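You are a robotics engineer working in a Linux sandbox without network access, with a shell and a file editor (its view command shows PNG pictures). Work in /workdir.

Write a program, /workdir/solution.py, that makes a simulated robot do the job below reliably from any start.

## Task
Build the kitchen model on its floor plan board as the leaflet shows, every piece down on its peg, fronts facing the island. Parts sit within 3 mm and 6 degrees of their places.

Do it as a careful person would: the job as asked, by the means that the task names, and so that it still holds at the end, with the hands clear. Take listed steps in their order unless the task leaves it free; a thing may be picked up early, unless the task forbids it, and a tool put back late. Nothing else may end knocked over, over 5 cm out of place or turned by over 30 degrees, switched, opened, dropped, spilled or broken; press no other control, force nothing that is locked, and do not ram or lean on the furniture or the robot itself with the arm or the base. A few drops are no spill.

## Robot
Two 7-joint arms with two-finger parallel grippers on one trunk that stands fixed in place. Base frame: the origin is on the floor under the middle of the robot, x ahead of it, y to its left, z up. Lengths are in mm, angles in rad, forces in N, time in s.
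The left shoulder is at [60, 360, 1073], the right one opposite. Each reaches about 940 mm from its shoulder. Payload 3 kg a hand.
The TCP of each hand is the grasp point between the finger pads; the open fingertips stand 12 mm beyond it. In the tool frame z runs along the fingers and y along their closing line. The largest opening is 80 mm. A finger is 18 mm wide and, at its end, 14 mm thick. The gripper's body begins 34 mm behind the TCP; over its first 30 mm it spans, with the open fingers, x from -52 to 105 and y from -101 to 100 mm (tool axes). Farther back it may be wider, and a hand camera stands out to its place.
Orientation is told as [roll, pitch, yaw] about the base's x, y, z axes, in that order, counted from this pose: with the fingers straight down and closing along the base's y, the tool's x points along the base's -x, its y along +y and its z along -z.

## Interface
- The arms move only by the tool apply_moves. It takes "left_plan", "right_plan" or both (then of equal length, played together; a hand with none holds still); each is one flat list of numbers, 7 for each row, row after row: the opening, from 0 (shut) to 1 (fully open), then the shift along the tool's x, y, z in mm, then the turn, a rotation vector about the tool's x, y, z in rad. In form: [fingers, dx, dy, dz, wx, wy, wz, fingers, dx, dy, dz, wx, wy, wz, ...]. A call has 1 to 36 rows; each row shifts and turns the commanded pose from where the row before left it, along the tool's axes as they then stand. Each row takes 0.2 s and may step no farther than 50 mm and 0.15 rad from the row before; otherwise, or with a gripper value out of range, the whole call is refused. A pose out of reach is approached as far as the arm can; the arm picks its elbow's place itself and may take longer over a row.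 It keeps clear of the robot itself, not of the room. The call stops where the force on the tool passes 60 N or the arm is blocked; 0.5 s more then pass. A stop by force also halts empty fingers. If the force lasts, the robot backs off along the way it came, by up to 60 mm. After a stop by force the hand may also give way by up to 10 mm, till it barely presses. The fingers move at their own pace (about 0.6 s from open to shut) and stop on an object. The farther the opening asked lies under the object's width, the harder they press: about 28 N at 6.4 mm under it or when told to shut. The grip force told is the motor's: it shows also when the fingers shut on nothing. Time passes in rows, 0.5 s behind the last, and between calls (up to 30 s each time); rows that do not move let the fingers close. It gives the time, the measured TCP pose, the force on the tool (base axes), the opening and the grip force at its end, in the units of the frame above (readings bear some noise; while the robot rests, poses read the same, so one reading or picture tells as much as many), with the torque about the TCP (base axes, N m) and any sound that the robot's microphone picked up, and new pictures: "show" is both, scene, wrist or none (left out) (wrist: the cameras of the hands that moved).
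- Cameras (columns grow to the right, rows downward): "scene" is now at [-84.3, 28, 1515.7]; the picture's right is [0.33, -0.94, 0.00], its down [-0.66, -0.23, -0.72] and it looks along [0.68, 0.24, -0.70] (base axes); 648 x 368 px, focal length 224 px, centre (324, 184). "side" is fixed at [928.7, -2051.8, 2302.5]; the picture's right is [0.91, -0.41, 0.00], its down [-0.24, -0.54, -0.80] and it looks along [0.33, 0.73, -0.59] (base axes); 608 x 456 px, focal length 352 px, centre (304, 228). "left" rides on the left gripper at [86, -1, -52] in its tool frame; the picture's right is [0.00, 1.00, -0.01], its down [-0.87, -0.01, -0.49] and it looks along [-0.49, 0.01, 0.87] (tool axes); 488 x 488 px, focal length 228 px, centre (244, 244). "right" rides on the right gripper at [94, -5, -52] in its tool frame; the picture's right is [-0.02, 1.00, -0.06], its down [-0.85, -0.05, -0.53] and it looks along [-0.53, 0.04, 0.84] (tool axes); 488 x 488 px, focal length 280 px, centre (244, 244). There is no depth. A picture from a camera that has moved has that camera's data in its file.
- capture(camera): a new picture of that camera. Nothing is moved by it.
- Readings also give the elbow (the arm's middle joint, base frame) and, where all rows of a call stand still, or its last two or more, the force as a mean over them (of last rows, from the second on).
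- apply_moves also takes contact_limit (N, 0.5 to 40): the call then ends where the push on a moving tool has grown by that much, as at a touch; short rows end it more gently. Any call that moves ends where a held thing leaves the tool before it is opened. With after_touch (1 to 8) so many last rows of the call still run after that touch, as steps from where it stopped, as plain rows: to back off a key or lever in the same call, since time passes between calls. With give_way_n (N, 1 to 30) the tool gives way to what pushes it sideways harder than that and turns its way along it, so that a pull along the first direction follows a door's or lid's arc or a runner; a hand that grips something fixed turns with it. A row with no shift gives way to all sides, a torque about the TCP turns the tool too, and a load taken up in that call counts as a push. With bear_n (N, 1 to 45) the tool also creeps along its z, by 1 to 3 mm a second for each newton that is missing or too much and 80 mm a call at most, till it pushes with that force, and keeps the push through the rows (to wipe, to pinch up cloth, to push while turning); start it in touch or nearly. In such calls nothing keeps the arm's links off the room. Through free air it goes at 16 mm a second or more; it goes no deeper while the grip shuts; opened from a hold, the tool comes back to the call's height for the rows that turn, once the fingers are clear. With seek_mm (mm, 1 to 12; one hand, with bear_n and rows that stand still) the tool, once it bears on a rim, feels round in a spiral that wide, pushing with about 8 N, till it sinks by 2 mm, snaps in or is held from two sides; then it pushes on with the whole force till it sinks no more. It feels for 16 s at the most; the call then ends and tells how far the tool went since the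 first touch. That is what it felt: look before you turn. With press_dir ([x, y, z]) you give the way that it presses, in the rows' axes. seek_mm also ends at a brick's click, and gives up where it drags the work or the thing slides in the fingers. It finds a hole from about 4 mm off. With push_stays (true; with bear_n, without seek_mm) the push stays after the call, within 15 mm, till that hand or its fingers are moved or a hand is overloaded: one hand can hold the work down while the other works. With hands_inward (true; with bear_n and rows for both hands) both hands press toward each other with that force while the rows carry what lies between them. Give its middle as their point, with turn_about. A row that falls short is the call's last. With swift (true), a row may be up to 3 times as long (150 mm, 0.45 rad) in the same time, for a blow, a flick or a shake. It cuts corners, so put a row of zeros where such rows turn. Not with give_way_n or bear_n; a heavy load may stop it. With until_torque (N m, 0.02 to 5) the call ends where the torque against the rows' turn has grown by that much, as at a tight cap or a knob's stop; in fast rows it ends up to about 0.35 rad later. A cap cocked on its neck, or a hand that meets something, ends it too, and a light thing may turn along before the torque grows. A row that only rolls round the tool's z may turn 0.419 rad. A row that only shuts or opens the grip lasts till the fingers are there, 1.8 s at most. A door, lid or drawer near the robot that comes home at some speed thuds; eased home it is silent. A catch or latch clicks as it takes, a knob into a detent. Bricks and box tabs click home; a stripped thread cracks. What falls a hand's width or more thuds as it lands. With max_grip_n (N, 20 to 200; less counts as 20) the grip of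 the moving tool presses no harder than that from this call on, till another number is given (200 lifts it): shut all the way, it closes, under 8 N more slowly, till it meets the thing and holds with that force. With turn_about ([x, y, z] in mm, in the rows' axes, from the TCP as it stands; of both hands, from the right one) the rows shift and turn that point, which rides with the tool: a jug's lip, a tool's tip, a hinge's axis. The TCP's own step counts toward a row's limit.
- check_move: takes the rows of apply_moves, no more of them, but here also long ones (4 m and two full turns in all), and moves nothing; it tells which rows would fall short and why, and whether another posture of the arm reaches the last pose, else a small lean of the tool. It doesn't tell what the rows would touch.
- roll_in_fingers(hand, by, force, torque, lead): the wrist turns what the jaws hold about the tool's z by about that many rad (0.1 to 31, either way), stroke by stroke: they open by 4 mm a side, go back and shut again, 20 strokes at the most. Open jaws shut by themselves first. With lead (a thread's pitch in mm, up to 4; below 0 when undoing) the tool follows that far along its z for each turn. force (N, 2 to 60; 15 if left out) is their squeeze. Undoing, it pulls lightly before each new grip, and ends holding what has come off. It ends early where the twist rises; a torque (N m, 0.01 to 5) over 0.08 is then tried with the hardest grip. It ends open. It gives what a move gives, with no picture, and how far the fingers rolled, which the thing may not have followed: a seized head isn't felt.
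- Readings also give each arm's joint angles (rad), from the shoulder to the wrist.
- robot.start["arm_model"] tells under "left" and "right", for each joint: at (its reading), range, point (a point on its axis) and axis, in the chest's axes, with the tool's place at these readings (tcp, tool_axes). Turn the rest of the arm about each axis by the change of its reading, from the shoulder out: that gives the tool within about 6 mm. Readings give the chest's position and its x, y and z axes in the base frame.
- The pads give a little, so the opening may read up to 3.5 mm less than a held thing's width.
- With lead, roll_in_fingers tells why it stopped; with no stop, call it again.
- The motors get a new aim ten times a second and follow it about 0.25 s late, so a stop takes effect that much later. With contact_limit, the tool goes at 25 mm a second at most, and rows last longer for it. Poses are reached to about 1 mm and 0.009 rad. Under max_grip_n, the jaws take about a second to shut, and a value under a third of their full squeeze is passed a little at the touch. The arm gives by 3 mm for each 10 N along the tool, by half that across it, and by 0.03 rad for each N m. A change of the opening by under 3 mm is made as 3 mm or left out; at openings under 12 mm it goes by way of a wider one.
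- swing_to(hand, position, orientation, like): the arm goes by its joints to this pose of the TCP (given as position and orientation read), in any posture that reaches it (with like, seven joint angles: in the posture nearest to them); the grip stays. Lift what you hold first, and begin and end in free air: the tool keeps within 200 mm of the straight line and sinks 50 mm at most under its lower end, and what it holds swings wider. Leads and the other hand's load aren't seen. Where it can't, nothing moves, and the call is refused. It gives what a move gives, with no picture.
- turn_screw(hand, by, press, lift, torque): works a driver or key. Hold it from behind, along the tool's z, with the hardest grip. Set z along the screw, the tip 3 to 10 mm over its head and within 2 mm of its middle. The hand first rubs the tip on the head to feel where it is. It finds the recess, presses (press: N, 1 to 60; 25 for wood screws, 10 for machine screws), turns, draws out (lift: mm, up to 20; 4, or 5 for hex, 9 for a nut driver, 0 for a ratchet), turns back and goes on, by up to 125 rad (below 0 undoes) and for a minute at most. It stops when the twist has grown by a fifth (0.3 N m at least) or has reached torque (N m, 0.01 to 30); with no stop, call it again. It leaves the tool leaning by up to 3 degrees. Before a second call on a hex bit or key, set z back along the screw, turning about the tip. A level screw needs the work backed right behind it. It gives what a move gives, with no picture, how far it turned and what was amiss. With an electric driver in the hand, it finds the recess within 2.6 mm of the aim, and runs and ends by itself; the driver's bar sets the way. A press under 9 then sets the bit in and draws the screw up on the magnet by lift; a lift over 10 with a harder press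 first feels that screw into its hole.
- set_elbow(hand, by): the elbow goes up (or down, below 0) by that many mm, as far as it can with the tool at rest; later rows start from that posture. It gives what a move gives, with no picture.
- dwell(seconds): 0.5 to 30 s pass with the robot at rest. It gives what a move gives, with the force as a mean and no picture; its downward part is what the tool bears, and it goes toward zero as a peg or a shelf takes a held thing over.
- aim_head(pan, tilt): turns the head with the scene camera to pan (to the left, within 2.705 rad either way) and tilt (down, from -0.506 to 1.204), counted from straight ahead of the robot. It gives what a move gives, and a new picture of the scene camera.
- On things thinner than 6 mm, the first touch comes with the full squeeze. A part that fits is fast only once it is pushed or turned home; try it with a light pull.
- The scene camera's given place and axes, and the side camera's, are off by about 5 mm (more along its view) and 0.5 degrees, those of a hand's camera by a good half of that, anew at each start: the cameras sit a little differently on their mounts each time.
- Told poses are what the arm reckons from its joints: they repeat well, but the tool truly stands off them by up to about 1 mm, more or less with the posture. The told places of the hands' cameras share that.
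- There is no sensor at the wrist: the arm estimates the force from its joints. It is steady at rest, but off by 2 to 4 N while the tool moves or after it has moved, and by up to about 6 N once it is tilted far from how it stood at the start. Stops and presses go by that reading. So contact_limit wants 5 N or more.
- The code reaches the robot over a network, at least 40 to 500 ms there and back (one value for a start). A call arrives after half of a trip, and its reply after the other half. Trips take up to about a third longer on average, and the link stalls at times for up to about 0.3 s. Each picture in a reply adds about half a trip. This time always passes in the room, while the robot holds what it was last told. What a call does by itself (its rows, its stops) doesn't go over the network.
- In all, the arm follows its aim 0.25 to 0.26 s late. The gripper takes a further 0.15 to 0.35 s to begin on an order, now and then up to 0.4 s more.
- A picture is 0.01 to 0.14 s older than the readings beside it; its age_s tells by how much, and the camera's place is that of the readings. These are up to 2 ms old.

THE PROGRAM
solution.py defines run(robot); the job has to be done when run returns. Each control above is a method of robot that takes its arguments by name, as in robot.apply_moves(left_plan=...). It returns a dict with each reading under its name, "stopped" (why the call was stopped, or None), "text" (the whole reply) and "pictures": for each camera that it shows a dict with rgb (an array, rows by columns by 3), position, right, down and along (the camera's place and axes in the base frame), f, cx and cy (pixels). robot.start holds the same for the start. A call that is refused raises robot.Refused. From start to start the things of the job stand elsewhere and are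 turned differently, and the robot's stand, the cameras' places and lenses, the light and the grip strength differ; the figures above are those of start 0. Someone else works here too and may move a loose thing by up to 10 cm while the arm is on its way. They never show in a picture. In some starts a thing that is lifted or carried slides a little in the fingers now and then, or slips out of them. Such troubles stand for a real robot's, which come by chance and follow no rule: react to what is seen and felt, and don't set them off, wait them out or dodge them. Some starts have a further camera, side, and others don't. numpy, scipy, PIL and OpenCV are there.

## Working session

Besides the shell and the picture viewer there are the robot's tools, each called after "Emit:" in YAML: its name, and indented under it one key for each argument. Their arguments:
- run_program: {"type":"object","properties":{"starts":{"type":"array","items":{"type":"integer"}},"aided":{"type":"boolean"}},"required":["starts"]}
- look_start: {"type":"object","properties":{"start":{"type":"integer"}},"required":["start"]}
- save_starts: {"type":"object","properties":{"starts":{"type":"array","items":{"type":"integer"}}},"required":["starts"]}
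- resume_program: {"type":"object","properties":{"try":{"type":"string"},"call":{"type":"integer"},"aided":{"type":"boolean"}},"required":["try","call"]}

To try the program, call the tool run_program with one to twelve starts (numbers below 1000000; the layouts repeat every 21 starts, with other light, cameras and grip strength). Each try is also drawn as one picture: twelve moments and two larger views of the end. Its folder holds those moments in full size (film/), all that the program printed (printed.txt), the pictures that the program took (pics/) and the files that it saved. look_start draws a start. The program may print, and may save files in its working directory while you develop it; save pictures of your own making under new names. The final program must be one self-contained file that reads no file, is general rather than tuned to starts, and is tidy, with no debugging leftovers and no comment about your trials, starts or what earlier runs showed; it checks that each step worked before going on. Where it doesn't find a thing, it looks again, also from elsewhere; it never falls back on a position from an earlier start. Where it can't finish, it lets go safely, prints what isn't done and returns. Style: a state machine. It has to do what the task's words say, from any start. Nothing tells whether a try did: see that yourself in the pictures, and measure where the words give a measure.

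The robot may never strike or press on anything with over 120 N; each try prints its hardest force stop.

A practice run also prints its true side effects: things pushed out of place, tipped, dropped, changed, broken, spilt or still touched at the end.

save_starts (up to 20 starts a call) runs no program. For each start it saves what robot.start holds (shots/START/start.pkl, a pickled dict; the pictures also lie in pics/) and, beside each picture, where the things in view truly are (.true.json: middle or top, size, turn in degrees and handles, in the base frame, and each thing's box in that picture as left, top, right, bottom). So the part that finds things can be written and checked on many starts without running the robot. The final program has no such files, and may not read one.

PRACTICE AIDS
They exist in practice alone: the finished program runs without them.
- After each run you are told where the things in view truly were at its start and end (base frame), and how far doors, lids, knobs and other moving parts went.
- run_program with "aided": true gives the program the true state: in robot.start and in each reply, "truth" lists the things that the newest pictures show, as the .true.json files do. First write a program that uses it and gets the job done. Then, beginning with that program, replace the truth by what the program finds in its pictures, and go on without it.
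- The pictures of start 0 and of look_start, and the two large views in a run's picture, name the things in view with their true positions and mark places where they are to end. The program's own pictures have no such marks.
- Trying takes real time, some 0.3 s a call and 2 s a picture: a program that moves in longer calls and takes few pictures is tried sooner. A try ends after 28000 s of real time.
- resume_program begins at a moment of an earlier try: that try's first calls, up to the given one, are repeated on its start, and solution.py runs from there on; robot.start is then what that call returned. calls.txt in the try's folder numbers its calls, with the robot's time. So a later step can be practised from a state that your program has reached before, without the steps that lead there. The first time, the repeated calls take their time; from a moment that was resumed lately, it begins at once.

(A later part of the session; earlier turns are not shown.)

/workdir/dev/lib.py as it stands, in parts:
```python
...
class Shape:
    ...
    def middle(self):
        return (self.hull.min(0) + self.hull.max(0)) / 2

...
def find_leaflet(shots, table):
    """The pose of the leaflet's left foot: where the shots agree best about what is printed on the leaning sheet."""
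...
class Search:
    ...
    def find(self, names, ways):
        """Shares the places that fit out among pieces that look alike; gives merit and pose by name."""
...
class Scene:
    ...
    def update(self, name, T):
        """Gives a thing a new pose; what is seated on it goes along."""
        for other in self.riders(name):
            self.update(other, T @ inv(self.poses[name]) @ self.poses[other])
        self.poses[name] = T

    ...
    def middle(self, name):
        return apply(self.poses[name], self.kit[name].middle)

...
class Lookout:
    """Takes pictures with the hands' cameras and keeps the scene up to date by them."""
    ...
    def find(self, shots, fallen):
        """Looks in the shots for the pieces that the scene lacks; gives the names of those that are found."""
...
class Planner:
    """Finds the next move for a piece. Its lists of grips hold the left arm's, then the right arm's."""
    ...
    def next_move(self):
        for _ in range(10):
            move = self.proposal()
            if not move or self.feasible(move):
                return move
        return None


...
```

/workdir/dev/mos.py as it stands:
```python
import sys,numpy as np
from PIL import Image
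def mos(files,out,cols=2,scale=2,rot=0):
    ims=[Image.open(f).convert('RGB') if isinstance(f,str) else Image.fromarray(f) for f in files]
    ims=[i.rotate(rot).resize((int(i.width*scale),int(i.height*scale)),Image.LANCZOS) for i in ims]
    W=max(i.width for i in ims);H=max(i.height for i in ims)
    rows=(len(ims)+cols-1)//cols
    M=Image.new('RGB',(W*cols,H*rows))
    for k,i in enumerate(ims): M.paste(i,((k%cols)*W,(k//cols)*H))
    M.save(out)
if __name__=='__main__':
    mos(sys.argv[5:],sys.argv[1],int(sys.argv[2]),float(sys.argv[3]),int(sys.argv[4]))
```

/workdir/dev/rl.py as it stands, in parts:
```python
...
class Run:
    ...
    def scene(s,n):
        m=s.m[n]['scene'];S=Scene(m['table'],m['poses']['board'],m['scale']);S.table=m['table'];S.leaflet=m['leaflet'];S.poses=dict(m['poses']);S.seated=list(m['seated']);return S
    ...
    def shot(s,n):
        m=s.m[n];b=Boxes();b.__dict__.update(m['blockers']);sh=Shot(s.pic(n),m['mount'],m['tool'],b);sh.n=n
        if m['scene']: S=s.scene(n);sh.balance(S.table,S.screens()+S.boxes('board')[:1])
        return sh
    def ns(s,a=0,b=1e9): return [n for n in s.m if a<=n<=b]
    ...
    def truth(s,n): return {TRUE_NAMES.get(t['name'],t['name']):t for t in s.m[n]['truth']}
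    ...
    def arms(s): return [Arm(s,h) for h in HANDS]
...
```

Emit:
run_program:
  starts: [0,2,4,6,7,10,17,18,19]
  aided: true

```text
start 0: the program did not end by itself; ended at 177 s after 128 calls; force stops 0; side effects: none; picture: runs/013_start0/film.png
truly, at the start (base frame, mm): floor plan board middle [744.0, 172.0, 750.0], turned -66.0 degrees; corner block middle [556.0, 383.0, 759.0], turned 31.0 degrees; narrow cabinet block middle [646.0, -46.0, 759.0], turned -64.0 degrees; drawer block middle [557.0, 437.0, 759.0], turned -105.0 degrees; dishwasher block middle [588.0, 181.0, 759.0], turned -94.0 degrees; sink block middle [824.0, -40.0, 759.0], turned -165.0 degrees; wide cabinet block middle [691.0, 417.0, 759.0], turned -169.0 degrees; microwave block middle [691.0, 633.0, 789.0], turned 80.0 degrees; fridge block middle [534.0, 614.0, 789.0], turned -115.0 degrees; oven block middle [704.0, 479.0, 789.0], turned 151.0 degrees; pantry block middle [741.0, 589.0, 789.0], turned 173.0 degrees; cupboard wall block middle [780.0, 425.0, 799.0], turned 51.0 degrees; island block middle [739.0, -83.0, 757.0], turned -102.0 degrees; model island slab middle [695.0, -169.0, 744.0], turned 1.0 degrees; hob block middle [878.0, -54.0, 741.0], turned 94.0 degrees; model bowl piece middle [835.0, -200.0, 744.0], turned 153.0 degrees
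truly, at the end (base frame, mm): floor plan board middle [744.0, 172.0, 750.0], turned -66.0 degrees; corner block middle [556.0, 383.0, 759.0], turned 31.0 degrees; narrow cabinet block middle [646.0, -46.0, 759.0], turned -64.0 degrees; drawer block middle [557.0, 437.0, 759.0], turned -105.0 degrees; dishwasher block middle [588.0, 181.0, 759.0], turned -94.0 degrees; sink block middle [824.0, -40.0, 759.0], turned -165.0 degrees; wide cabinet block middle [691.0, 417.0, 759.0], turned -169.0 degrees; microwave block middle [691.0, 633.0, 789.0], turned 80.0 degrees; fridge block middle [534.0, 614.0, 789.0], turned -115.0 degrees; oven block middle [704.0, 479.0, 789.0], turned 151.0 degrees; pantry block middle [741.0, 589.0, 789.0], turned 173.0 degrees; cupboard wall block middle [780.0, 425.0, 799.0], turned 51.0 degrees; island block middle [739.0, -83.0, 757.0], turned -102.0 degrees; model island slab middle [695.0, -169.0, 744.0], turned 1.0 degrees; hob block middle [878.0, -54.0, 741.0], turned 94.0 degrees; model bowl piece middle [835.0, -200.0, 744.0], turned 153.0 degrees

start 2: the program ran to its end; ended at 1912 s after 1191 calls; force stops 0; side effects: none; picture: runs/013_start2/film.png
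truly, at the start (base frame, mm): floor plan board middle [685.0, 234.0, 746.0], turned -84.0 degrees; corner block middle [622.0, -16.0, 755.0], turned 47.0 degrees; narrow cabinet block middle [541.0, 606.0, 755.0], turned -116.0 degrees; drawer block middle [738.0, 653.0, 755.0], turned -126.0 degrees; dishwasher block middle [774.0, -76.0, 755.0], turned -45.0 degrees; sink block middle [712.0, -41.0, 755.0], turned -102.0 degrees; wide cabinet block middle [525.0, 109.0, 755.0], turned -62.0 degrees; microwave block middle [484.0, 553.0, 784.0], turned 41.0 degrees; fridge block middle [638.0, 451.0, 784.0], turned -106.0 degrees; oven block middle [666.0, 540.0, 784.0], turned -53.0 degrees; pantry block middle [612.0, 531.0, 784.0], turned -165.0 degrees; cupboard wall block middle [823.0, 463.0, 784.0], turned -174.0 degrees; island block middle [543.0, -75.0, 753.0], turned -41.0 degrees; model island slab middle [727.0, 37.0, 740.0], turned -82.0 degrees; hob block middle [806.0, 11.0, 737.0], turned 145.0 degrees; model bowl piece middle [676.0, -145.0, 740.0], turned 142.0 degrees
truly, at the end (base frame, mm): floor plan board middle [686.0, 234.0, 746.0], turned -84.0 degrees; corner block middle [740.0, 342.0, 766.0], turned 96.0 degrees; narrow cabinet block middle [650.0, 521.0, 755.0], turned -150.0 degrees; drawer block middle [615.0, 46.0, 755.0], turned 90.0 degrees; dishwasher block middle [711.0, 339.0, 766.0], turned 6.0 degrees; sink block middle [675.0, 336.0, 766.0], turned 6.0 degrees; wide cabinet block middle [628.0, 330.0, 766.0], turned 6.0 degrees; microwave block middle [749.0, 249.0, 795.0], turned -84.0 degrees; fridge block middle [753.0, 209.0, 795.0], turned -84.0 degrees; oven block middle [758.0, 167.0, 795.0], turned -84.0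 degrees; pantry block middle [761.0, 138.0, 795.0], turned -84.0 degrees; cupboard wall block middle [598.0, 436.0, 784.0], turned -30.0 degrees; island block middle [543.0, -75.0, 753.0], turned -41.0 degrees; model island slab middle [727.0, 37.0, 740.0], turned -82.0 degrees; hob block middle [806.0, 11.0, 737.0], turned 145.0 degrees; model stool piece middle [543.0, 197.0, 751.0], turned 4.0 degrees
choose: no hand can get the narrow cabinet to its peg
choose: no hand can get the narrow cabinet to its peg
choose: no hand can get the narrow cabinet to its peg
choose: no hand can get the narrow cabinet to its peg
choose: no hand can get the narrow cabinet to its peg
choose: no hand can get the narrow cabinet to its peg
choose: no hand can get the narrow cabinet to its peg
choose: no hand can get the narrow cabinet to its peg
choose: no hand can get the narrow cabinet to its peg
choose: no hand can get the corner to its peg
choose: no hand can get the corner to its peg
choose: no hand can get the corner to its peg
choose: no hand can get the corner to its peg
choose: no hand can get the corner to its peg
choose: no hand can get the corner to its peg
choose: no hand can get the corner to its peg
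Not on their pegs: corner, narrow cabinet, drawers, wall, oven, island, slab, bowl, hob, left stool, right stool

start 4: the program ran to its end; ended at 1769 s after 1001 calls; force stops 0; side effects: none; picture: runs/013_start4/film.png
truly, at the start (base frame, mm): floor plan board middle [452.0, 104.0, 751.0], turned -83.0 degrees; corner block middle [286.0, 150.0, 759.0], turned 36.0 degrees; narrow cabinet block middle [287.0, 543.0, 759.0], turned 123.0 degrees; dishwasher block middle [400.0, -292.0, 759.0], turned 66.0 degrees; sink block middle [404.0, -97.0, 759.0], turned -44.0 degrees; wide cabinet block middle [285.0, 283.0, 759.0], turned -70.0 degrees; microwave block middle [451.0, 414.0, 788.0], turned -59.0 degrees; fridge block middle [344.0, 302.0, 788.0], turned 119.0 degrees; oven block middle [252.0, 438.0, 788.0], turned 141.0 degrees; pantry block middle [661.0, 243.0, 788.0], turned -22.0 degrees; cupboard wall block middle [550.0, 444.0, 788.0], turned 160.0 degrees; island block middle [573.0, -193.0, 758.0], turned 60.0 degrees; model island slab middle [574.0, -72.0, 745.0], turned 170.0 degrees; hob block middle [411.0, -179.0, 742.0], turned 135.0 degrees; model bowl piece middle [476.0, -128.0, 745.0], turned 74.0 degrees; model stool piece middle [279.0, 26.0, 755.0], turned 104.0 degrees
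truly, at the end (base frame, mm): floor plan board middle [452.0, 104.0, 751.0], turned -83.0 degrees; corner block middle [503.0, 209.0, 770.0], turned 97.0 degrees; narrow cabinet block middle [507.0, 176.0, 770.0], turned -83.0 degrees; drawer block middle [511.0, 146.0, 770.0], turned -83.0 degrees; dishwasher block middle [475.0, 206.0, 770.0], turned 7.0 degrees; sink block middle [440.0, 203.0, 770.0], turned 7.0 degrees; wide cabinet block middle [394.0, 197.0, 770.0], turned 7.0 degrees; microwave block middle [514.0, 119.0, 799.0], turned -83.0 degrees; fridge block middle [519.0, 80.0, 799.0], turned -83.0 degrees; oven block middle [524.0, 39.0, 799.0], turned -83.0 degrees; pantry block middle [527.0, 10.0, 799.0], turned -83.0 degrees; cupboard wall block middle [522.0, 180.0, 799.0], turned -83.0 degrees; island block middle [439.0, 91.0, 769.0], turned 97.0 degrees; model island slab middle [435.0, 91.0, 790.0], turned -83.0 degrees; hob block middle [449.0, 93.0, 797.0], turned 97.0 degrees; model bowl piece middle [424.0, 90.0, 800.0], turned 150.0 degrees
The model is built.

start 6: the program ran to its end; ended at 641 s after 351 calls; force stops 1, the hardest at 60 N; side effects: none; picture: runs/013_start6/film.png
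truly, at the start (base frame, mm): floor plan board middle [520.0, 83.0, 746.0], turned -91.0 degrees; corner block middle [337.0, -279.0, 756.0], turned 14.0 degrees; narrow cabinet block middle [458.0, -167.0, 756.0], turned -177.0 degrees; drawer block middle [385.0, 554.0, 756.0], turned 70.0 degrees; dishwasher block middle [549.0, -289.0, 756.0], turned 48.0 degrees; sink block middle [361.0, 430.0, 756.0], turned 157.0 degrees; wide cabinet block middle [352.0, -114.0, 756.0], turned -13.0 degrees; microwave block middle [507.0, 529.0, 789.0], turned 171.0 degrees; fridge block middle [778.0, 289.0, 789.0], turned -96.0 degrees; oven block middle [349.0, 240.0, 789.0], turned -62.0 degrees; pantry block middle [502.0, 324.0, 789.0], turned -58.0 degrees; cupboard wall block middle [611.0, 471.0, 789.0], turned 45.0 degrees; island block middle [449.0, -295.0, 754.0], turned -24.0 degrees; model island slab middle [573.0, -121.0, 739.0], turned 152.0 degrees; hob block middle [363.0, -207.0, 736.0], turned 32.0 degrees; model bowl piece middle [598.0, -197.0, 739.0], turned -20.0 degrees
truly, at the end (base frame, mm): floor plan board middle [519.0, 83.0, 746.0], turned -91.0 degrees; corner block middle [593.0, 195.0, 768.0], turned 89.0 degrees; narrow cabinet block middle [593.0, 157.0, 768.0], turned -91.0 degrees; drawer block middle [592.0, 121.0, 768.0], turned -91.0 degrees; dishwasher block middle [458.0, -4.0, 768.0], turned 30.0 degrees; sink block middle [361.0, 430.0, 756.0], turned 157.0 degrees; wide cabinet block middle [352.0, -114.0, 756.0], turned -13.0 degrees; microwave block middle [507.0, 529.0, 789.0], turned 171.0 degrees; fridge block middle [778.0, 289.0, 789.0], turned -96.0 degrees; oven block middle [349.0, 240.0, 789.0], turned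 -62.0 degrees; pantry block middle [502.0, 324.0, 789.0], turned -58.0 degrees; cupboard wall block middle [611.0, 471.0, 789.0], turned 45.0 degrees; island block middle [449.0, -295.0, 754.0], turned -24.0 degrees; model island slab middle [573.0, -121.0, 739.0], turned 152.0 degrees; hob block middle [363.0, -207.0, 736.0], turned 32.0 degrees; model bowl piece middle [598.0, -197.0, 739.0], turned -20.0 degrees
carry: the right arm was stopped (it fell short)
carry: the right arm was stopped (it fell short)
carry: the right arm was stopped (it fell short)
carry: the right arm was stopped (it fell short)
carry: the right arm was stopped (it fell short)
carry: the right arm was stopped (stopped in row 2 (right hand): the force on the tool passed its limit at 60 N (the readings are from after the stop); the commanded pose is now the measured one)
carry: the right arm was stopped (it fell short)
carry: the right arm was stopped (it fell short)
carry: the right arm was stopped (it fell short)
carry: the right arm was stopped (it fell short)
Not on their pegs: dishwasher, sink, wide cabinet, wall, microwave, fridge, oven, pantry, island, slab, bowl, hob, left stool, right stool

start 7: the simulator could not run this start; take another

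start 10: the program ran to its end; ended at 1294 s after 816 calls; force stops 1, the hardest at 60 N; side effects: none; picture: runs/013_start10/film.png
truly, at the start (base frame, mm): floor plan board middle [583.0, 103.0, 759.0], turned -84.0 degrees; corner block middle [519.0, 461.0, 767.0], turned 105.0 degrees; narrow cabinet block middle [417.0, 90.0, 767.0], turned -109.0 degrees; drawer block middle [424.0, 453.0, 767.0], turned -144.0 degrees; dishwasher block middle [461.0, -177.0, 767.0], turned 179.0 degrees; sink block middle [425.0, -254.0, 767.0], turned -99.0 degrees; wide cabinet block middle [428.0, -30.0, 767.0], turned 100.0 degrees; microwave block middle [746.0, 260.0, 796.0], turned 95.0 degrees; fridge block middle [761.0, 353.0, 796.0], turned 85.0 degrees; oven block middle [518.0, 318.0, 796.0], turned 72.0 degrees; pantry block middle [395.0, 215.0, 796.0], turned 69.0 degrees; cupboard wall block middle [399.0, 529.0, 796.0], turned 147.0 degrees; island block middle [565.0, -233.0, 766.0], turned 35.0 degrees; model island slab middle [396.0, -167.0, 753.0], turned 87.0 degrees; hob block middle [533.0, -85.0, 750.0], turned 154.0 degrees; model stool piece middle [605.0, -317.0, 763.0], turned 173.0 degrees
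truly, at the end (base frame, mm): floor plan board middle [583.0, 103.0, 759.0], turned -84.0 degrees; corner block middle [637.0, 208.0, 778.0], turned 96.0 degrees; narrow cabinet block middle [641.0, 175.0, 778.0], turned -84.0 degrees; drawer block middle [644.0, 144.0, 778.0], turned -84.0 degrees; dishwasher block middle [608.0, 206.0, 778.0], turned 6.0 degrees; sink block middle [573.0, 203.0, 778.0], turned 6.0 degrees; wide cabinet block middle [526.0, 198.0, 778.0], turned 6.0 degrees; microwave block middle [646.0, 117.0, 807.0], turned -84.0 degrees; fridge block middle [650.0, 78.0, 807.0], turned -84.0 degrees; oven block middle [654.0, 36.0, 807.0], turned -84.0 degrees; pantry block middle [618.0, -100.0, 796.0], turned -180.0 degrees; cupboard wall block middle [656.0, 180.0, 807.0], turned -84.0 degrees; island block middle [565.0, -233.0, 766.0], turned 35.0 degrees; model island slab middle [396.0, -167.0, 753.0], turned 87.0 degrees; hob block middle [533.0, -85.0, 750.0], turned 154.0 degrees; model bowl piece middle [381.0, 14.0, 753.0], turned 118.0 degrees
grasp: the left arm was stopped (stopped in row 2 (left hand): the force on the tool changed by as much as was asked; the commanded pose now lies on the row's line, as far along as the tool got)
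grasp: the left arm was stopped (stopped in row 5 (left hand): the arm was blocked (forearm on something outside); the commanded pose is now the measured one)
grasp: the left arm was stopped (stopped in row 2 (left hand): the force on the tool changed by as much as was asked; the commanded pose now lies on the row's line, as far along as the tool got)
choose: no hand can get the wall to its peg
choose: no hand can get the wall to its peg
choose: no hand can get the wall to its peg
choose: no hand can get the wall to its peg
choose: no hand can get the wall to its peg
choose: no hand can get the wall to its peg
grasp: the left arm was stopped (stopped in row 20 (left hand): the force on the tool changed by as much as was asked; the commanded pose now lies on the row's line, as far along as the tool got)
carry: the left arm was stopped (it fell short)
carry: the right arm was stopped (it fell short)
set_down: the right arm was stopped (it fell short)
carry: the right arm was stopped (it fell short)
set_down: the right arm was stopped (it fell short)
set_down: the right arm was stopped (it fell short)
set_down: the right arm was stopped (it fell short)
set_down: the right arm was stopped (it fell short)
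set_down: the right arm was stopped (it fell short)
set_down: the right arm was stopped (it fell short)
carry: the right arm was stopped (stopped in row 2 (right hand): the force on the tool passed its limit at 60 N (the readings are from after the stop); the commanded pose is now the measured one)
set_down: the right arm was stopped (it fell short)
set_down: the right arm was stopped (it fell short)
Not on their pegs: pantry, island, slab, bowl, hob, left stool, right stool

start 17: the simulator could not run this start; take another

start 18: the program ran to its end; ended at 1200 s after 582 calls; force stops 0; side effects: none; picture: runs/013_start18/film.png
truly, at the start (base frame, mm): floor plan board middle [614.0, 122.0, 762.0], turned -66.0 degrees; corner block middle [873.0, 353.0, 771.0], turned 22.0 degrees; narrow cabinet block middle [580.0, 346.0, 771.0], turned -84.0 degrees; drawer block middle [449.0, 329.0, 771.0], turned 119.0 degrees; dishwasher block middle [537.0, -160.0, 771.0], turned -171.0 degrees; sink block middle [436.0, 54.0, 771.0], turned 14.0 degrees; wide cabinet block middle [716.0, -107.0, 771.0], turned 54.0 degrees; microwave block middle [788.0, 344.0, 801.0], turned 101.0 degrees; fridge block middle [510.0, 387.0, 801.0], turned -74.0 degrees; oven block middle [619.0, 540.0, 801.0], turned 153.0 degrees; pantry block middle [562.0, 494.0, 801.0], turned -170.0 degrees; cupboard wall block middle [421.0, 519.0, 801.0], turned -6.0 degrees; island block middle [606.0, -89.0, 770.0], turned 58.0 degrees; model island slab middle [525.0, -288.0, 756.0], turned -64.0 degrees; hob block middle [748.0, -245.0, 753.0], turned -158.0 degrees; model bowl piece middle [776.0, -147.0, 756.0], turned 77.0 degrees
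truly, at the end (base frame, mm): floor plan board middle [614.0, 123.0, 762.0], turned -66.0 degrees; corner block middle [632.0, 245.0, 783.0], turned -66.0 degrees; narrow cabinet block middle [646.0, 213.0, 783.0], turned -66.0 degrees; drawer block middle [660.0, 183.0, 783.0], turned -66.0 degrees; dishwasher block middle [605.0, 234.0, 783.0], turned 25.0 degrees; sink block middle [571.0, 219.0, 783.0], turned 25.0 degrees; wide cabinet block middle [526.0, 199.0, 783.0], turned 24.0 degrees; microwave block middle [740.0, 460.0, 801.0], turned 0.0 degrees; fridge block middle [510.0, 387.0, 801.0], turned -74.0 degrees; oven block middle [619.0, 540.0, 801.0], turned 153.0 degrees; pantry block middle [562.0, 494.0, 801.0], turned -170.0 degrees; cupboard wall block middle [419.0, 502.0, 760.0], turned -2.0 degrees; island block middle [606.0, -89.0, 770.0], turned 58.0 degrees; model island slab middle [525.0, -288.0, 756.0], turned -64.0 degrees; hob block middle [748.0, -245.0, 753.0], turned -158.0 degrees; model stool piece middle [636.0, -302.0, 767.0], turned -69.0 degrees
grasp: the wall isn't between the fingers
choose: no hand can get the wall to its peg
choose: no hand can get the wall to its peg
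choose: no hand can get the wall to its peg
choose: no hand can get the wall to its peg
choose: no hand can get the wall to its peg
choose: no hand can get the wall to its peg
choose: no hand can get the wall to its peg
choose: no hand can get the wall to its peg
choose: no hand can get the wall to its peg
Not on their pegs: wall, microwave, fridge, oven, pantry, island, slab, bowl, hob, left stool, right stool

start 19: the simulator could not run this start; take another
```

```bash
cd /workdir/dev; ls ../runs/013_start0 ../runs/013_start7 2>&1 | tr '\n' ' '; tail -3 ../runs/013_start0/printed.txt ../runs/013_start0/calls.txt | cut -c1-200; tail -3 ../runs/013_start0/log.txt | cut -c1-200; free -m; python3 sm.py '013_start4' 0 2000 300
```

```text
../runs/013_start0: calls.txt film film.png log.txt pics printed.txt shots.pkl solution.py  ../runs/013_start7: log.txt pics printed.txt shots.pkl solution.py look 500 23 0.709
  review board 0.908 11822 [ 0.08 -0.16  0.    0.    0.    0.  ]
['microwave', 'fridge', 'oven', 'pantry'] [[1.09, 0.45, 0.46, 0.63], [0.4, 0.29, 0.26, 0.83], [0.62, 0.99, 0.38, 0.63], [0.57, 0.43, 0.9, 0.62]]
               total        used        free      shared  buff/cache   available
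Mem:            3984         287        3785          13          71        3697
Swap:              0           0           0
##### 013_start4
 L6 L6
77 SEARCH L23 unsure [drawers, wide cabinet] missing [] L4 found [corner, narrow cabinet, drawers, dishwasher, sink, wide cabinet] unsure [drawers, wide cabinet] missing [] L4 found [corner, narrow cabinet, drawers, dishwasher, sink, wide cabinet] unsure [drawers] missing [] L3 found [corner, narrow
305 #180 corner L (0.0,-0.3:0.1)
350 #200 oven R>tbl E#210[oven -1.3 -0.3 0.2 y5 t0/0]
399 #224 drawers L>tbl
450 SEARCH L7 found [drawers] unsure [] missing []
493 #277 narrow cabinet L (0.0,-0.5:0.1)
540 #301 drawers R (0.6,0.3:0.2)
591 #331 dishwasher R E#345[dish -2.0 -0.5 0.4 y0 t0/0] E#348[dish -2.2 -0.6 0.2 y0 t0/0] (0.0,0.2:4.5) E#353[dish -1.8 0.2 0.4 y-0 t0/0] E#353[boar -1.7 -0.4 -0.4 y-0 t0/0] (-1.7,0.3:7.7) MOVED#353[corner 3 0 2 y0 t6] (1.4,-0.5:0.2) MOVED#360[corner -2 0 -2 y0 t0]
644 #366 sink L (-0.0,0.2:0.4)
690 #391 fridge R>tbl
735 #416 wide cabinet L E#433[wide 1.7 0.2 0.6 y-0 t0/0] (-0.5,-0.2:0.1)
780 #441 wall L (0.2,0.3:0.2)
812 #463 microwave L (0.1,0.5:-0.2)
853 #486 fridge R ?#494 wall 0.375
873 SEARCH L6 found [] unsure [] missing []
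926 #520 fridge R (0.3,0.1:-0.1)
976 #547 oven R (0.1,0.0:-0.1)
1008 #567 pantry L ?#585 hob 0.337 (-0.1,0.1:0.2)
1053 SEARCH L7 found [] unsure [] missing []
1102 #617 island L (0.3,-0.2:-0.1)
1148 #641 slab L>tbl E#654[slab 1.9 0.0 0.2 y0 t0/0] E#662[slab 1.7 -0.1 0.1 y1 t0/0]
1178 #662 slab R ?#681 fridge 0.265 (-0.3,-0.3:-0.7) E#687[slab 1.8 0.5 0.6 y-0 t0/0]
1224 SEARCH L7 found [] unsure [] missing []
1252 #709 wall L>tbl
1294 #732 drawers R ?#740 dishwasher 0.302
1312 SEARCH L7 found [] unsure [] missing []
1356 #765 drawers R (0.3,0.4:-0.1)
1398 #788 wall L (0.1,-0.5:0.1) ?#813 pantry 0.0
1442 SEARCH L7 found [] unsure [] missing []
1486 #838 bowl L E#843[bowl 0.1 -1.8 0.0 y0 t0/0] (0.2,0.3:-0.8)
1529 #862 hob L (0.7,-0.0:-0.5)
1567 #887 left stool L (-0.5,-0.2:0.2)
1601 #909 right stool R ?#926 sink 0.059 (-0.1,-0.5:-0.2)
1658 SEARCH L8 found [] unsure [] missing []
1702 INSPECT L7 E#998[frid -0.5 2.6 0.4 y0 t0/0] E#998[righ 4.9 -38.1 -0.4 y0 t0/0]
1756 FINISHtail: option used in invalid context -- 3
```

```bash
cd /workdir/runs; for d in 012_* 013_*; do echo $d $(stat -c %y $d/solution.py | cut -c12-19) $(stat -c %y $d/log.txt | cut -c12-19) first $(stat -c %y $d/pics/001_*.png | cut -c12-19) pics $(ls $d/pics/*.png | wc -l) $(grep '^cpu' $d/log.txt) $(grep '^==' $d/log.txt | tail -1); done; cat 013_start0/printed.txt | tail -n 5 | cut -c1-200; tail -n 2 013_start7/log.txt | cut -c1-200; nproc; df -h /workdir | tail -1; ls -la --time-style=full-iso 013_start4/pics | awk '{print $7,$9}' | grep png | sed -n '5~25p' | cut -c1-8,19- | tr '\n' ' '
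```

```text
012_start16 23:06:59 00:41:15 first 00:00:00 pics 1444 cpu 1013.55 == FINISH t=6883.0
012_start17 23:06:58 23:39:15 first 00:00:00 pics 496 cpu 260.862 == FINISH t=2384.1
012_start6 23:07:00 23:17:24 first 00:00:00 pics 148 cpu 70.795 == FINISH t=772.6
013_start0 01:10:36 01:13:01 first 00:00:00 pics 45 == SEARCH t=82.5
013_start10 01:11:10 01:41:32 first 00:00:00 pics 214 cpu 185.909 == FINISH t=1282.6
013_start17 01:10:37 01:16:06 first 00:00:00 pics 45 == SEARCH t=72.0
013_start18 01:10:55 01:37:12 first 00:00:00 pics 167 cpu 159.711 == FINISH t=1186.7
013_start19 01:10:53 01:15:29 first 00:00:00 pics 45 == SEARCH t=68.6
013_start2 01:10:35 01:50:08 first 00:00:00 pics 334 cpu 202.767 == CHOOSE t=1900.9
013_start4 01:10:36 01:46:51 first 00:00:00 pics 236 cpu 162.327 == FINISH t=1756.5
013_start6 01:10:55 01:30:30 first 00:00:00 pics 91 cpu 126.488 == FINISH t=627.6
013_start7 01:10:54 01:16:04 first 00:00:00 pics 45 == SEARCH t=75.7
['microwave', 'fridge', 'oven', 'pantry'] [[0.56, 0.88, 0.31, 0.24], [0.26, 0.25, 0.19, 0.5], [0.97, 0.51, 0.33, 0.3], [0.52, 0.57, 0.69, 0.3]]
['wall'] [[0.64, 0.2, 0.2]]
2
/dev/vda        252G  4.3G   77G   6% /
00:00:00 001_left.png 00:00:00 1003_right.png 00:00:00 143_right.png 00:00:00 251_right.png 00:00:00 377_right.png 00:00:00 505_left.png 00:00:00 628_left.png 00:00:00 742_right.png 00:00:00 846_right.png 00:00:00 960_left.png 
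```

```bash
cd /workdir/dev; dmesg 2>/dev/null | grep -i "killed process" | cut -c1-160 | tail -5; grep -n "channel(\|likeness(\"\|likeness(tone\|\.free\b\|free_of\|sample(free" src/*.py | cut -c1-190; cat > t17.py <<'E'
from rl import *
import resource,lib
lib.LOG[0]=open('/tmp/t17.log','w')
def mem(t): print(t,resource.getrusage(0).ru_maxrss//1024,round(time.process_time(),1))
mem('start');R=Run(sys.argv[1]);ns=R.ns()[16:39];shots=[R.shot(n) for n in ns];mem('shots')
S=R.scene(ns[0]);L=Lookout(S,R.arms());P=Planner(S,L.arms);mem('planner');S.leaflet=find_leaflet(shots,S.table);mem('leaflet');f=L.find(shots,False);mem('find')
P.next_move();mem('plan')
T={}
for n in ns: T.update(R.truth(n))
print(len(f),{k:(S.middle(k)-T[k]['centre']).round(1).tolist() for k in f if k in T and np.abs(S.middle(k)-T[k]['centre']).max()>1.2})
E
python3 t17.py 013_start4
```

```text
src/20_edges.py:15:        self.free = self.free_of(Boxes())
src/20_edges.py:45:    def channel(self, name):
src/20_edges.py:81:                image = ramp((r - b) / (r + b + 0.2), 0.08, 0.16) * ramp(r, 0.3, 0.45) * (1 - self.likeness("red"))
src/20_edges.py:91:    def free_of(self, boxes):
src/20_edges.py:117:    lines = sample(shot.channel(name), pixels[:, None] + wide[:, None] * normals[:, None] + sideways)
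src/20_edges.py:178:        return self.expected - sum(np.sum(sample(self.shot.likeness(tone), beyond[tones == tone]) > 0.5)
src/20_edges.py:217:            values.append(sample(shot.likeness(tone), shot.project(world[seen & (shape.skin_tones == tone)])))
src/20_edges.py:233:                grey = sample(shot.channel("grey"), shot.project(world[seen])) / shot.white.mean()
src/30_find.py:16:    wood = sample(shot.channel("wood"), pixels)
src/30_find.py:73:        image = cv2.GaussianBlur(np.log(sample(shot.channel("colour"), shot.project(grid)) + 20), (0, 0), 1.2)
src/30_find.py:97:    views = [(shot, cv2.GaussianBlur(shot.channel("grey"), (0, 0), 1.3)) for shot in shots
src/30_find.py:103:            seen = sample(shot.free, shot.project(points)).reshape(y.shape)
src/35_hunt.py:77:        self.free = [shot.free_of(scene.screens() + scene.boxes("board")[1:]) for shot in shots]
src/35_hunt.py:85:            for shot, free in zip(self.shots, self.free):
src/35_hunt.py:87:                weight = sample(free, pixels) * np.minimum(1, 300 / np.linalg.norm(points - shot.eye, axis=2)) ** 3
src/35_hunt.py:89:                    dy, dx = np.gradient(sample(shot.channel("soft"), pixels), axis=(0, 1))
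src/35_hunt.py:92:                    values = sample(shot.likeness(tone), pixels)
start 108 0.7
shots 145 1.0
planner 150 1.6
leaflet 185 1.8
find 596 27.2
plan 596 27.9
18 {}
```

```bash
cd /workdir/dev; cat src/30_find.py
```

```text
# ---------------------------------------------------------------- finding things

def level_grid(low, high, step, height):
    """Points of a level grid; rows run along y, columns along x."""
    x, y = np.meshgrid(np.arange(low[0], high[0], step), np.arange(low[1], high[1], step))
    return np.stack([x, y, np.full(x.shape, float(height))], -1)


def guess_board(shot, height):
    """Best match of the pegs' pattern in one shot, on a table of about that height: merit, pose, scale."""
    step, half = 4.0, 40
    grid = level_grid((100, -500), (1150, 800), step, height + BOARD_TOP + 4)
    pixels = shot.project(grid)
    wood = sample(shot.channel("wood"), pixels)
    wood = np.clip(wood - cv2.morphologyEx(wood, cv2.MORPH_OPEN, np.ones((13, 13))), 0, 0.15) * shot.frames(pixels)
    best = (-1, None, None)
    for scale, yaw in itertools.product((0.93, 1.0, 1.07), np.radians(np.arange(0, 360, 5))):
        pattern = np.zeros((8 * half, 8 * half), np.float32)
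        for name in FOOTPRINTS:
            outline = peg_outline(name, PEG_INSET) * scale @ rot_z(yaw)[:2, :2].T
            cv2.fillConvexPoly(pattern, np.int32(np.round((outline / step + half) * 4)), 1.0)
        pattern = cv2.resize(pattern, (2 * half, 2 * half), interpolation=cv2.INTER_AREA)
        pattern -= cv2.GaussianBlur(pattern, (0, 0), 4)
        _, merit, _, (column, row) = cv2.minMaxLoc(cv2.matchTemplate(wood, pattern, cv2.TM_CCORR))
        merit /= 0.15 * pattern[pattern > 0].sum()
        if merit > best[0]:
            best = (merit, pose((*grid[row + half, column + half, :2], height), rot_z(yaw)), scale)
    return best


def fit_board(shots, board, scale, blockers, reaches, mounts=()):
    """Refines the board's pose and the kit's scale; the given camera mounts are calibrated in place."""
    spread = np.array([30, 30, 30, 0.1, 0.06] + [2, 2, 4, 0.007, 0.007, 0.007] * len(mounts))

    def moved(x):
        for i, mount in enumerate(mounts):
            mount[:] = x[5 + 6 * i:11 + 6 * i]
        return nudged(board, np.array([*x[:3], 0, 0, x[3]])), scale * (1 + x[4])

    x = np.concatenate([np.zeros(5), *mounts])
    for reach in reaches:
        T, size = moved(x)
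        matches = [Match(shot, BOARD.scaled(size), T, blockers, reach) for shot in shots]

        def errors(x):
            placed, grown = moved(x)
            return np.concatenate([m.errors(placed @ pose(R=np.eye(3) * grown / size)) for m in matches])

        x = robust_solve(errors, x, spread, max(0.5 * reach, 0.7))
    return moved(x)


def find_board(shots):
    """The board in pictures from afar, tried at several heights: agreement, pose and scale."""
    (_, guess, size), shot = max(((guess_board(shot, USUAL_HEIGHT), shot) for shot in shots), key=lambda g: g[0][0])
    fits = []
    for factor in np.linspace(0.9, 1.1, 9):
        board = pose(shot.eye + factor * (guess[:3, 3] - shot.eye), guess[:3, :3])
        board, scale = fit_board(shots, board, size * factor, Boxes(), (6, 4, 3))
        fits.append((agreement(shots, BOARD.scaled(scale), board, slack=1.5)[0], board, scale))
    return max(fits, key=lambda fit: fit[0])


def find_table(shots, board):
    """The table top's pose: the rectangle round the board that follows the most edges."""
    step = 5.0
    grid = level_grid(board[:2, 3] - 800, board[:2, 3] + 800, step, board[2, 3])
    strength, count = np.zeros((3,) + grid.shape[:2], np.float32), np.full(grid.shape[:2], 0.5, np.float32)
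    for shot in shots:
        seen = ndimage.binary_erosion(shot.sees(grid.reshape(-1, 3)).reshape(grid.shape[:2]), iterations=3)
        image = cv2.GaussianBlur(np.log(sample(shot.channel("colour"), shot.project(grid)) + 20), (0, 0), 1.2)
        dy, dx = np.gradient(image, axis=(0, 1))
        tensor = np.array([dx * dx, dx * dy, dy * dy]).sum(3)
        strength += seen * tensor / (tensor[0] + tensor[2] + 0.03 ** 2)
        count += seen
    xx, xy, yy = strength / count
    best, half = (-1, None), 120
    for yaw in np.radians(np.arange(-40, 41, 1.0)):
        across = (xx - yy) * np.cos(2 * yaw) + 2 * xy * np.sin(2 * yaw)
        ring = np.int32(np.round(rectangle(*TABLE_SIZE) @ rot_z(yaw)[:2, :2].T / step + half))
        pattern = np.zeros((2 * half, 2 * half), np.float32)
        for i in range(4):
            cv2.line(pattern, ring[i - 1].tolist(), ring[i].tolist(), -1.0 if i % 2 else 1.0)
        _, merit, _, (column, row) = cv2.minMaxLoc(cv2.matchTemplate(np.float32(across), pattern, cv2.TM_CCORR))
        merit /= np.abs(pattern).sum()
        if merit > best[0]:
            best = (merit, pose(grid[row + half, column + half], rot_z(yaw)))
    return fit_pose(shots, TABLE, best[1], LEAFLET.at(best[1] @ LEAFLET_PLACE), [20, 20, 0, 0, 0, 0.05], (6, 4, 3))


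def find_leaflet(shots, table):
    """The pose of the leaflet's left foot: where the shots agree best about what is printed on the leaning sheet."""
    y, z = np.meshgrid(np.arange(90, -400, -4.0), np.arange(15, 260, 7.0))
    sheet = np.stack([0 * y, y, z], -1).reshape(-1, 3) @ LEAFLET.axes[0].T
    views = [(shot, cv2.GaussianBlur(shot.channel("grey"), (0, 0), 1.3)) for shot in shots
             if apply(inv(table), shot.eye)[0] < 40]

    def contrast(T):
        points, total, count = apply(T, sheet), 0.0 * y, 0.0
        for shot, image in views:
            seen = sample(shot.free, shot.project(points)).reshape(y.shape)
            image = np.log(sample(image, shot.project(points)).reshape(y.shape) + 20)
            total, count = total + seen * np.tanh(12 * (image - cv2.GaussianBlur(image, (0, 0), 3))), count + seen
        return total / (count + 3)

    best = table @ LEAFLET_PLACE
    for steps in ([pose((x, 0, 0)) for x in range(-50, 91, 5)],
                  [nudged(np.eye(4), np.array([0, 0, 0, 0, 0, a / 50]), LEAFLET.centres[0]) for a in range(-5, 6)],
                  [pose((x, 0, 0)) for x in range(-8, 9, 2)]):
        best = max((best @ step for step in steps), key=lambda T: np.mean(contrast(T)[y < 0] ** 2))
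    margin = contrast(best).mean(0)[y[0] > -80]
    return best @ pose((0, y[0, np.argmax(margin > 0.6 * margin.max())] + 5, 0))
```

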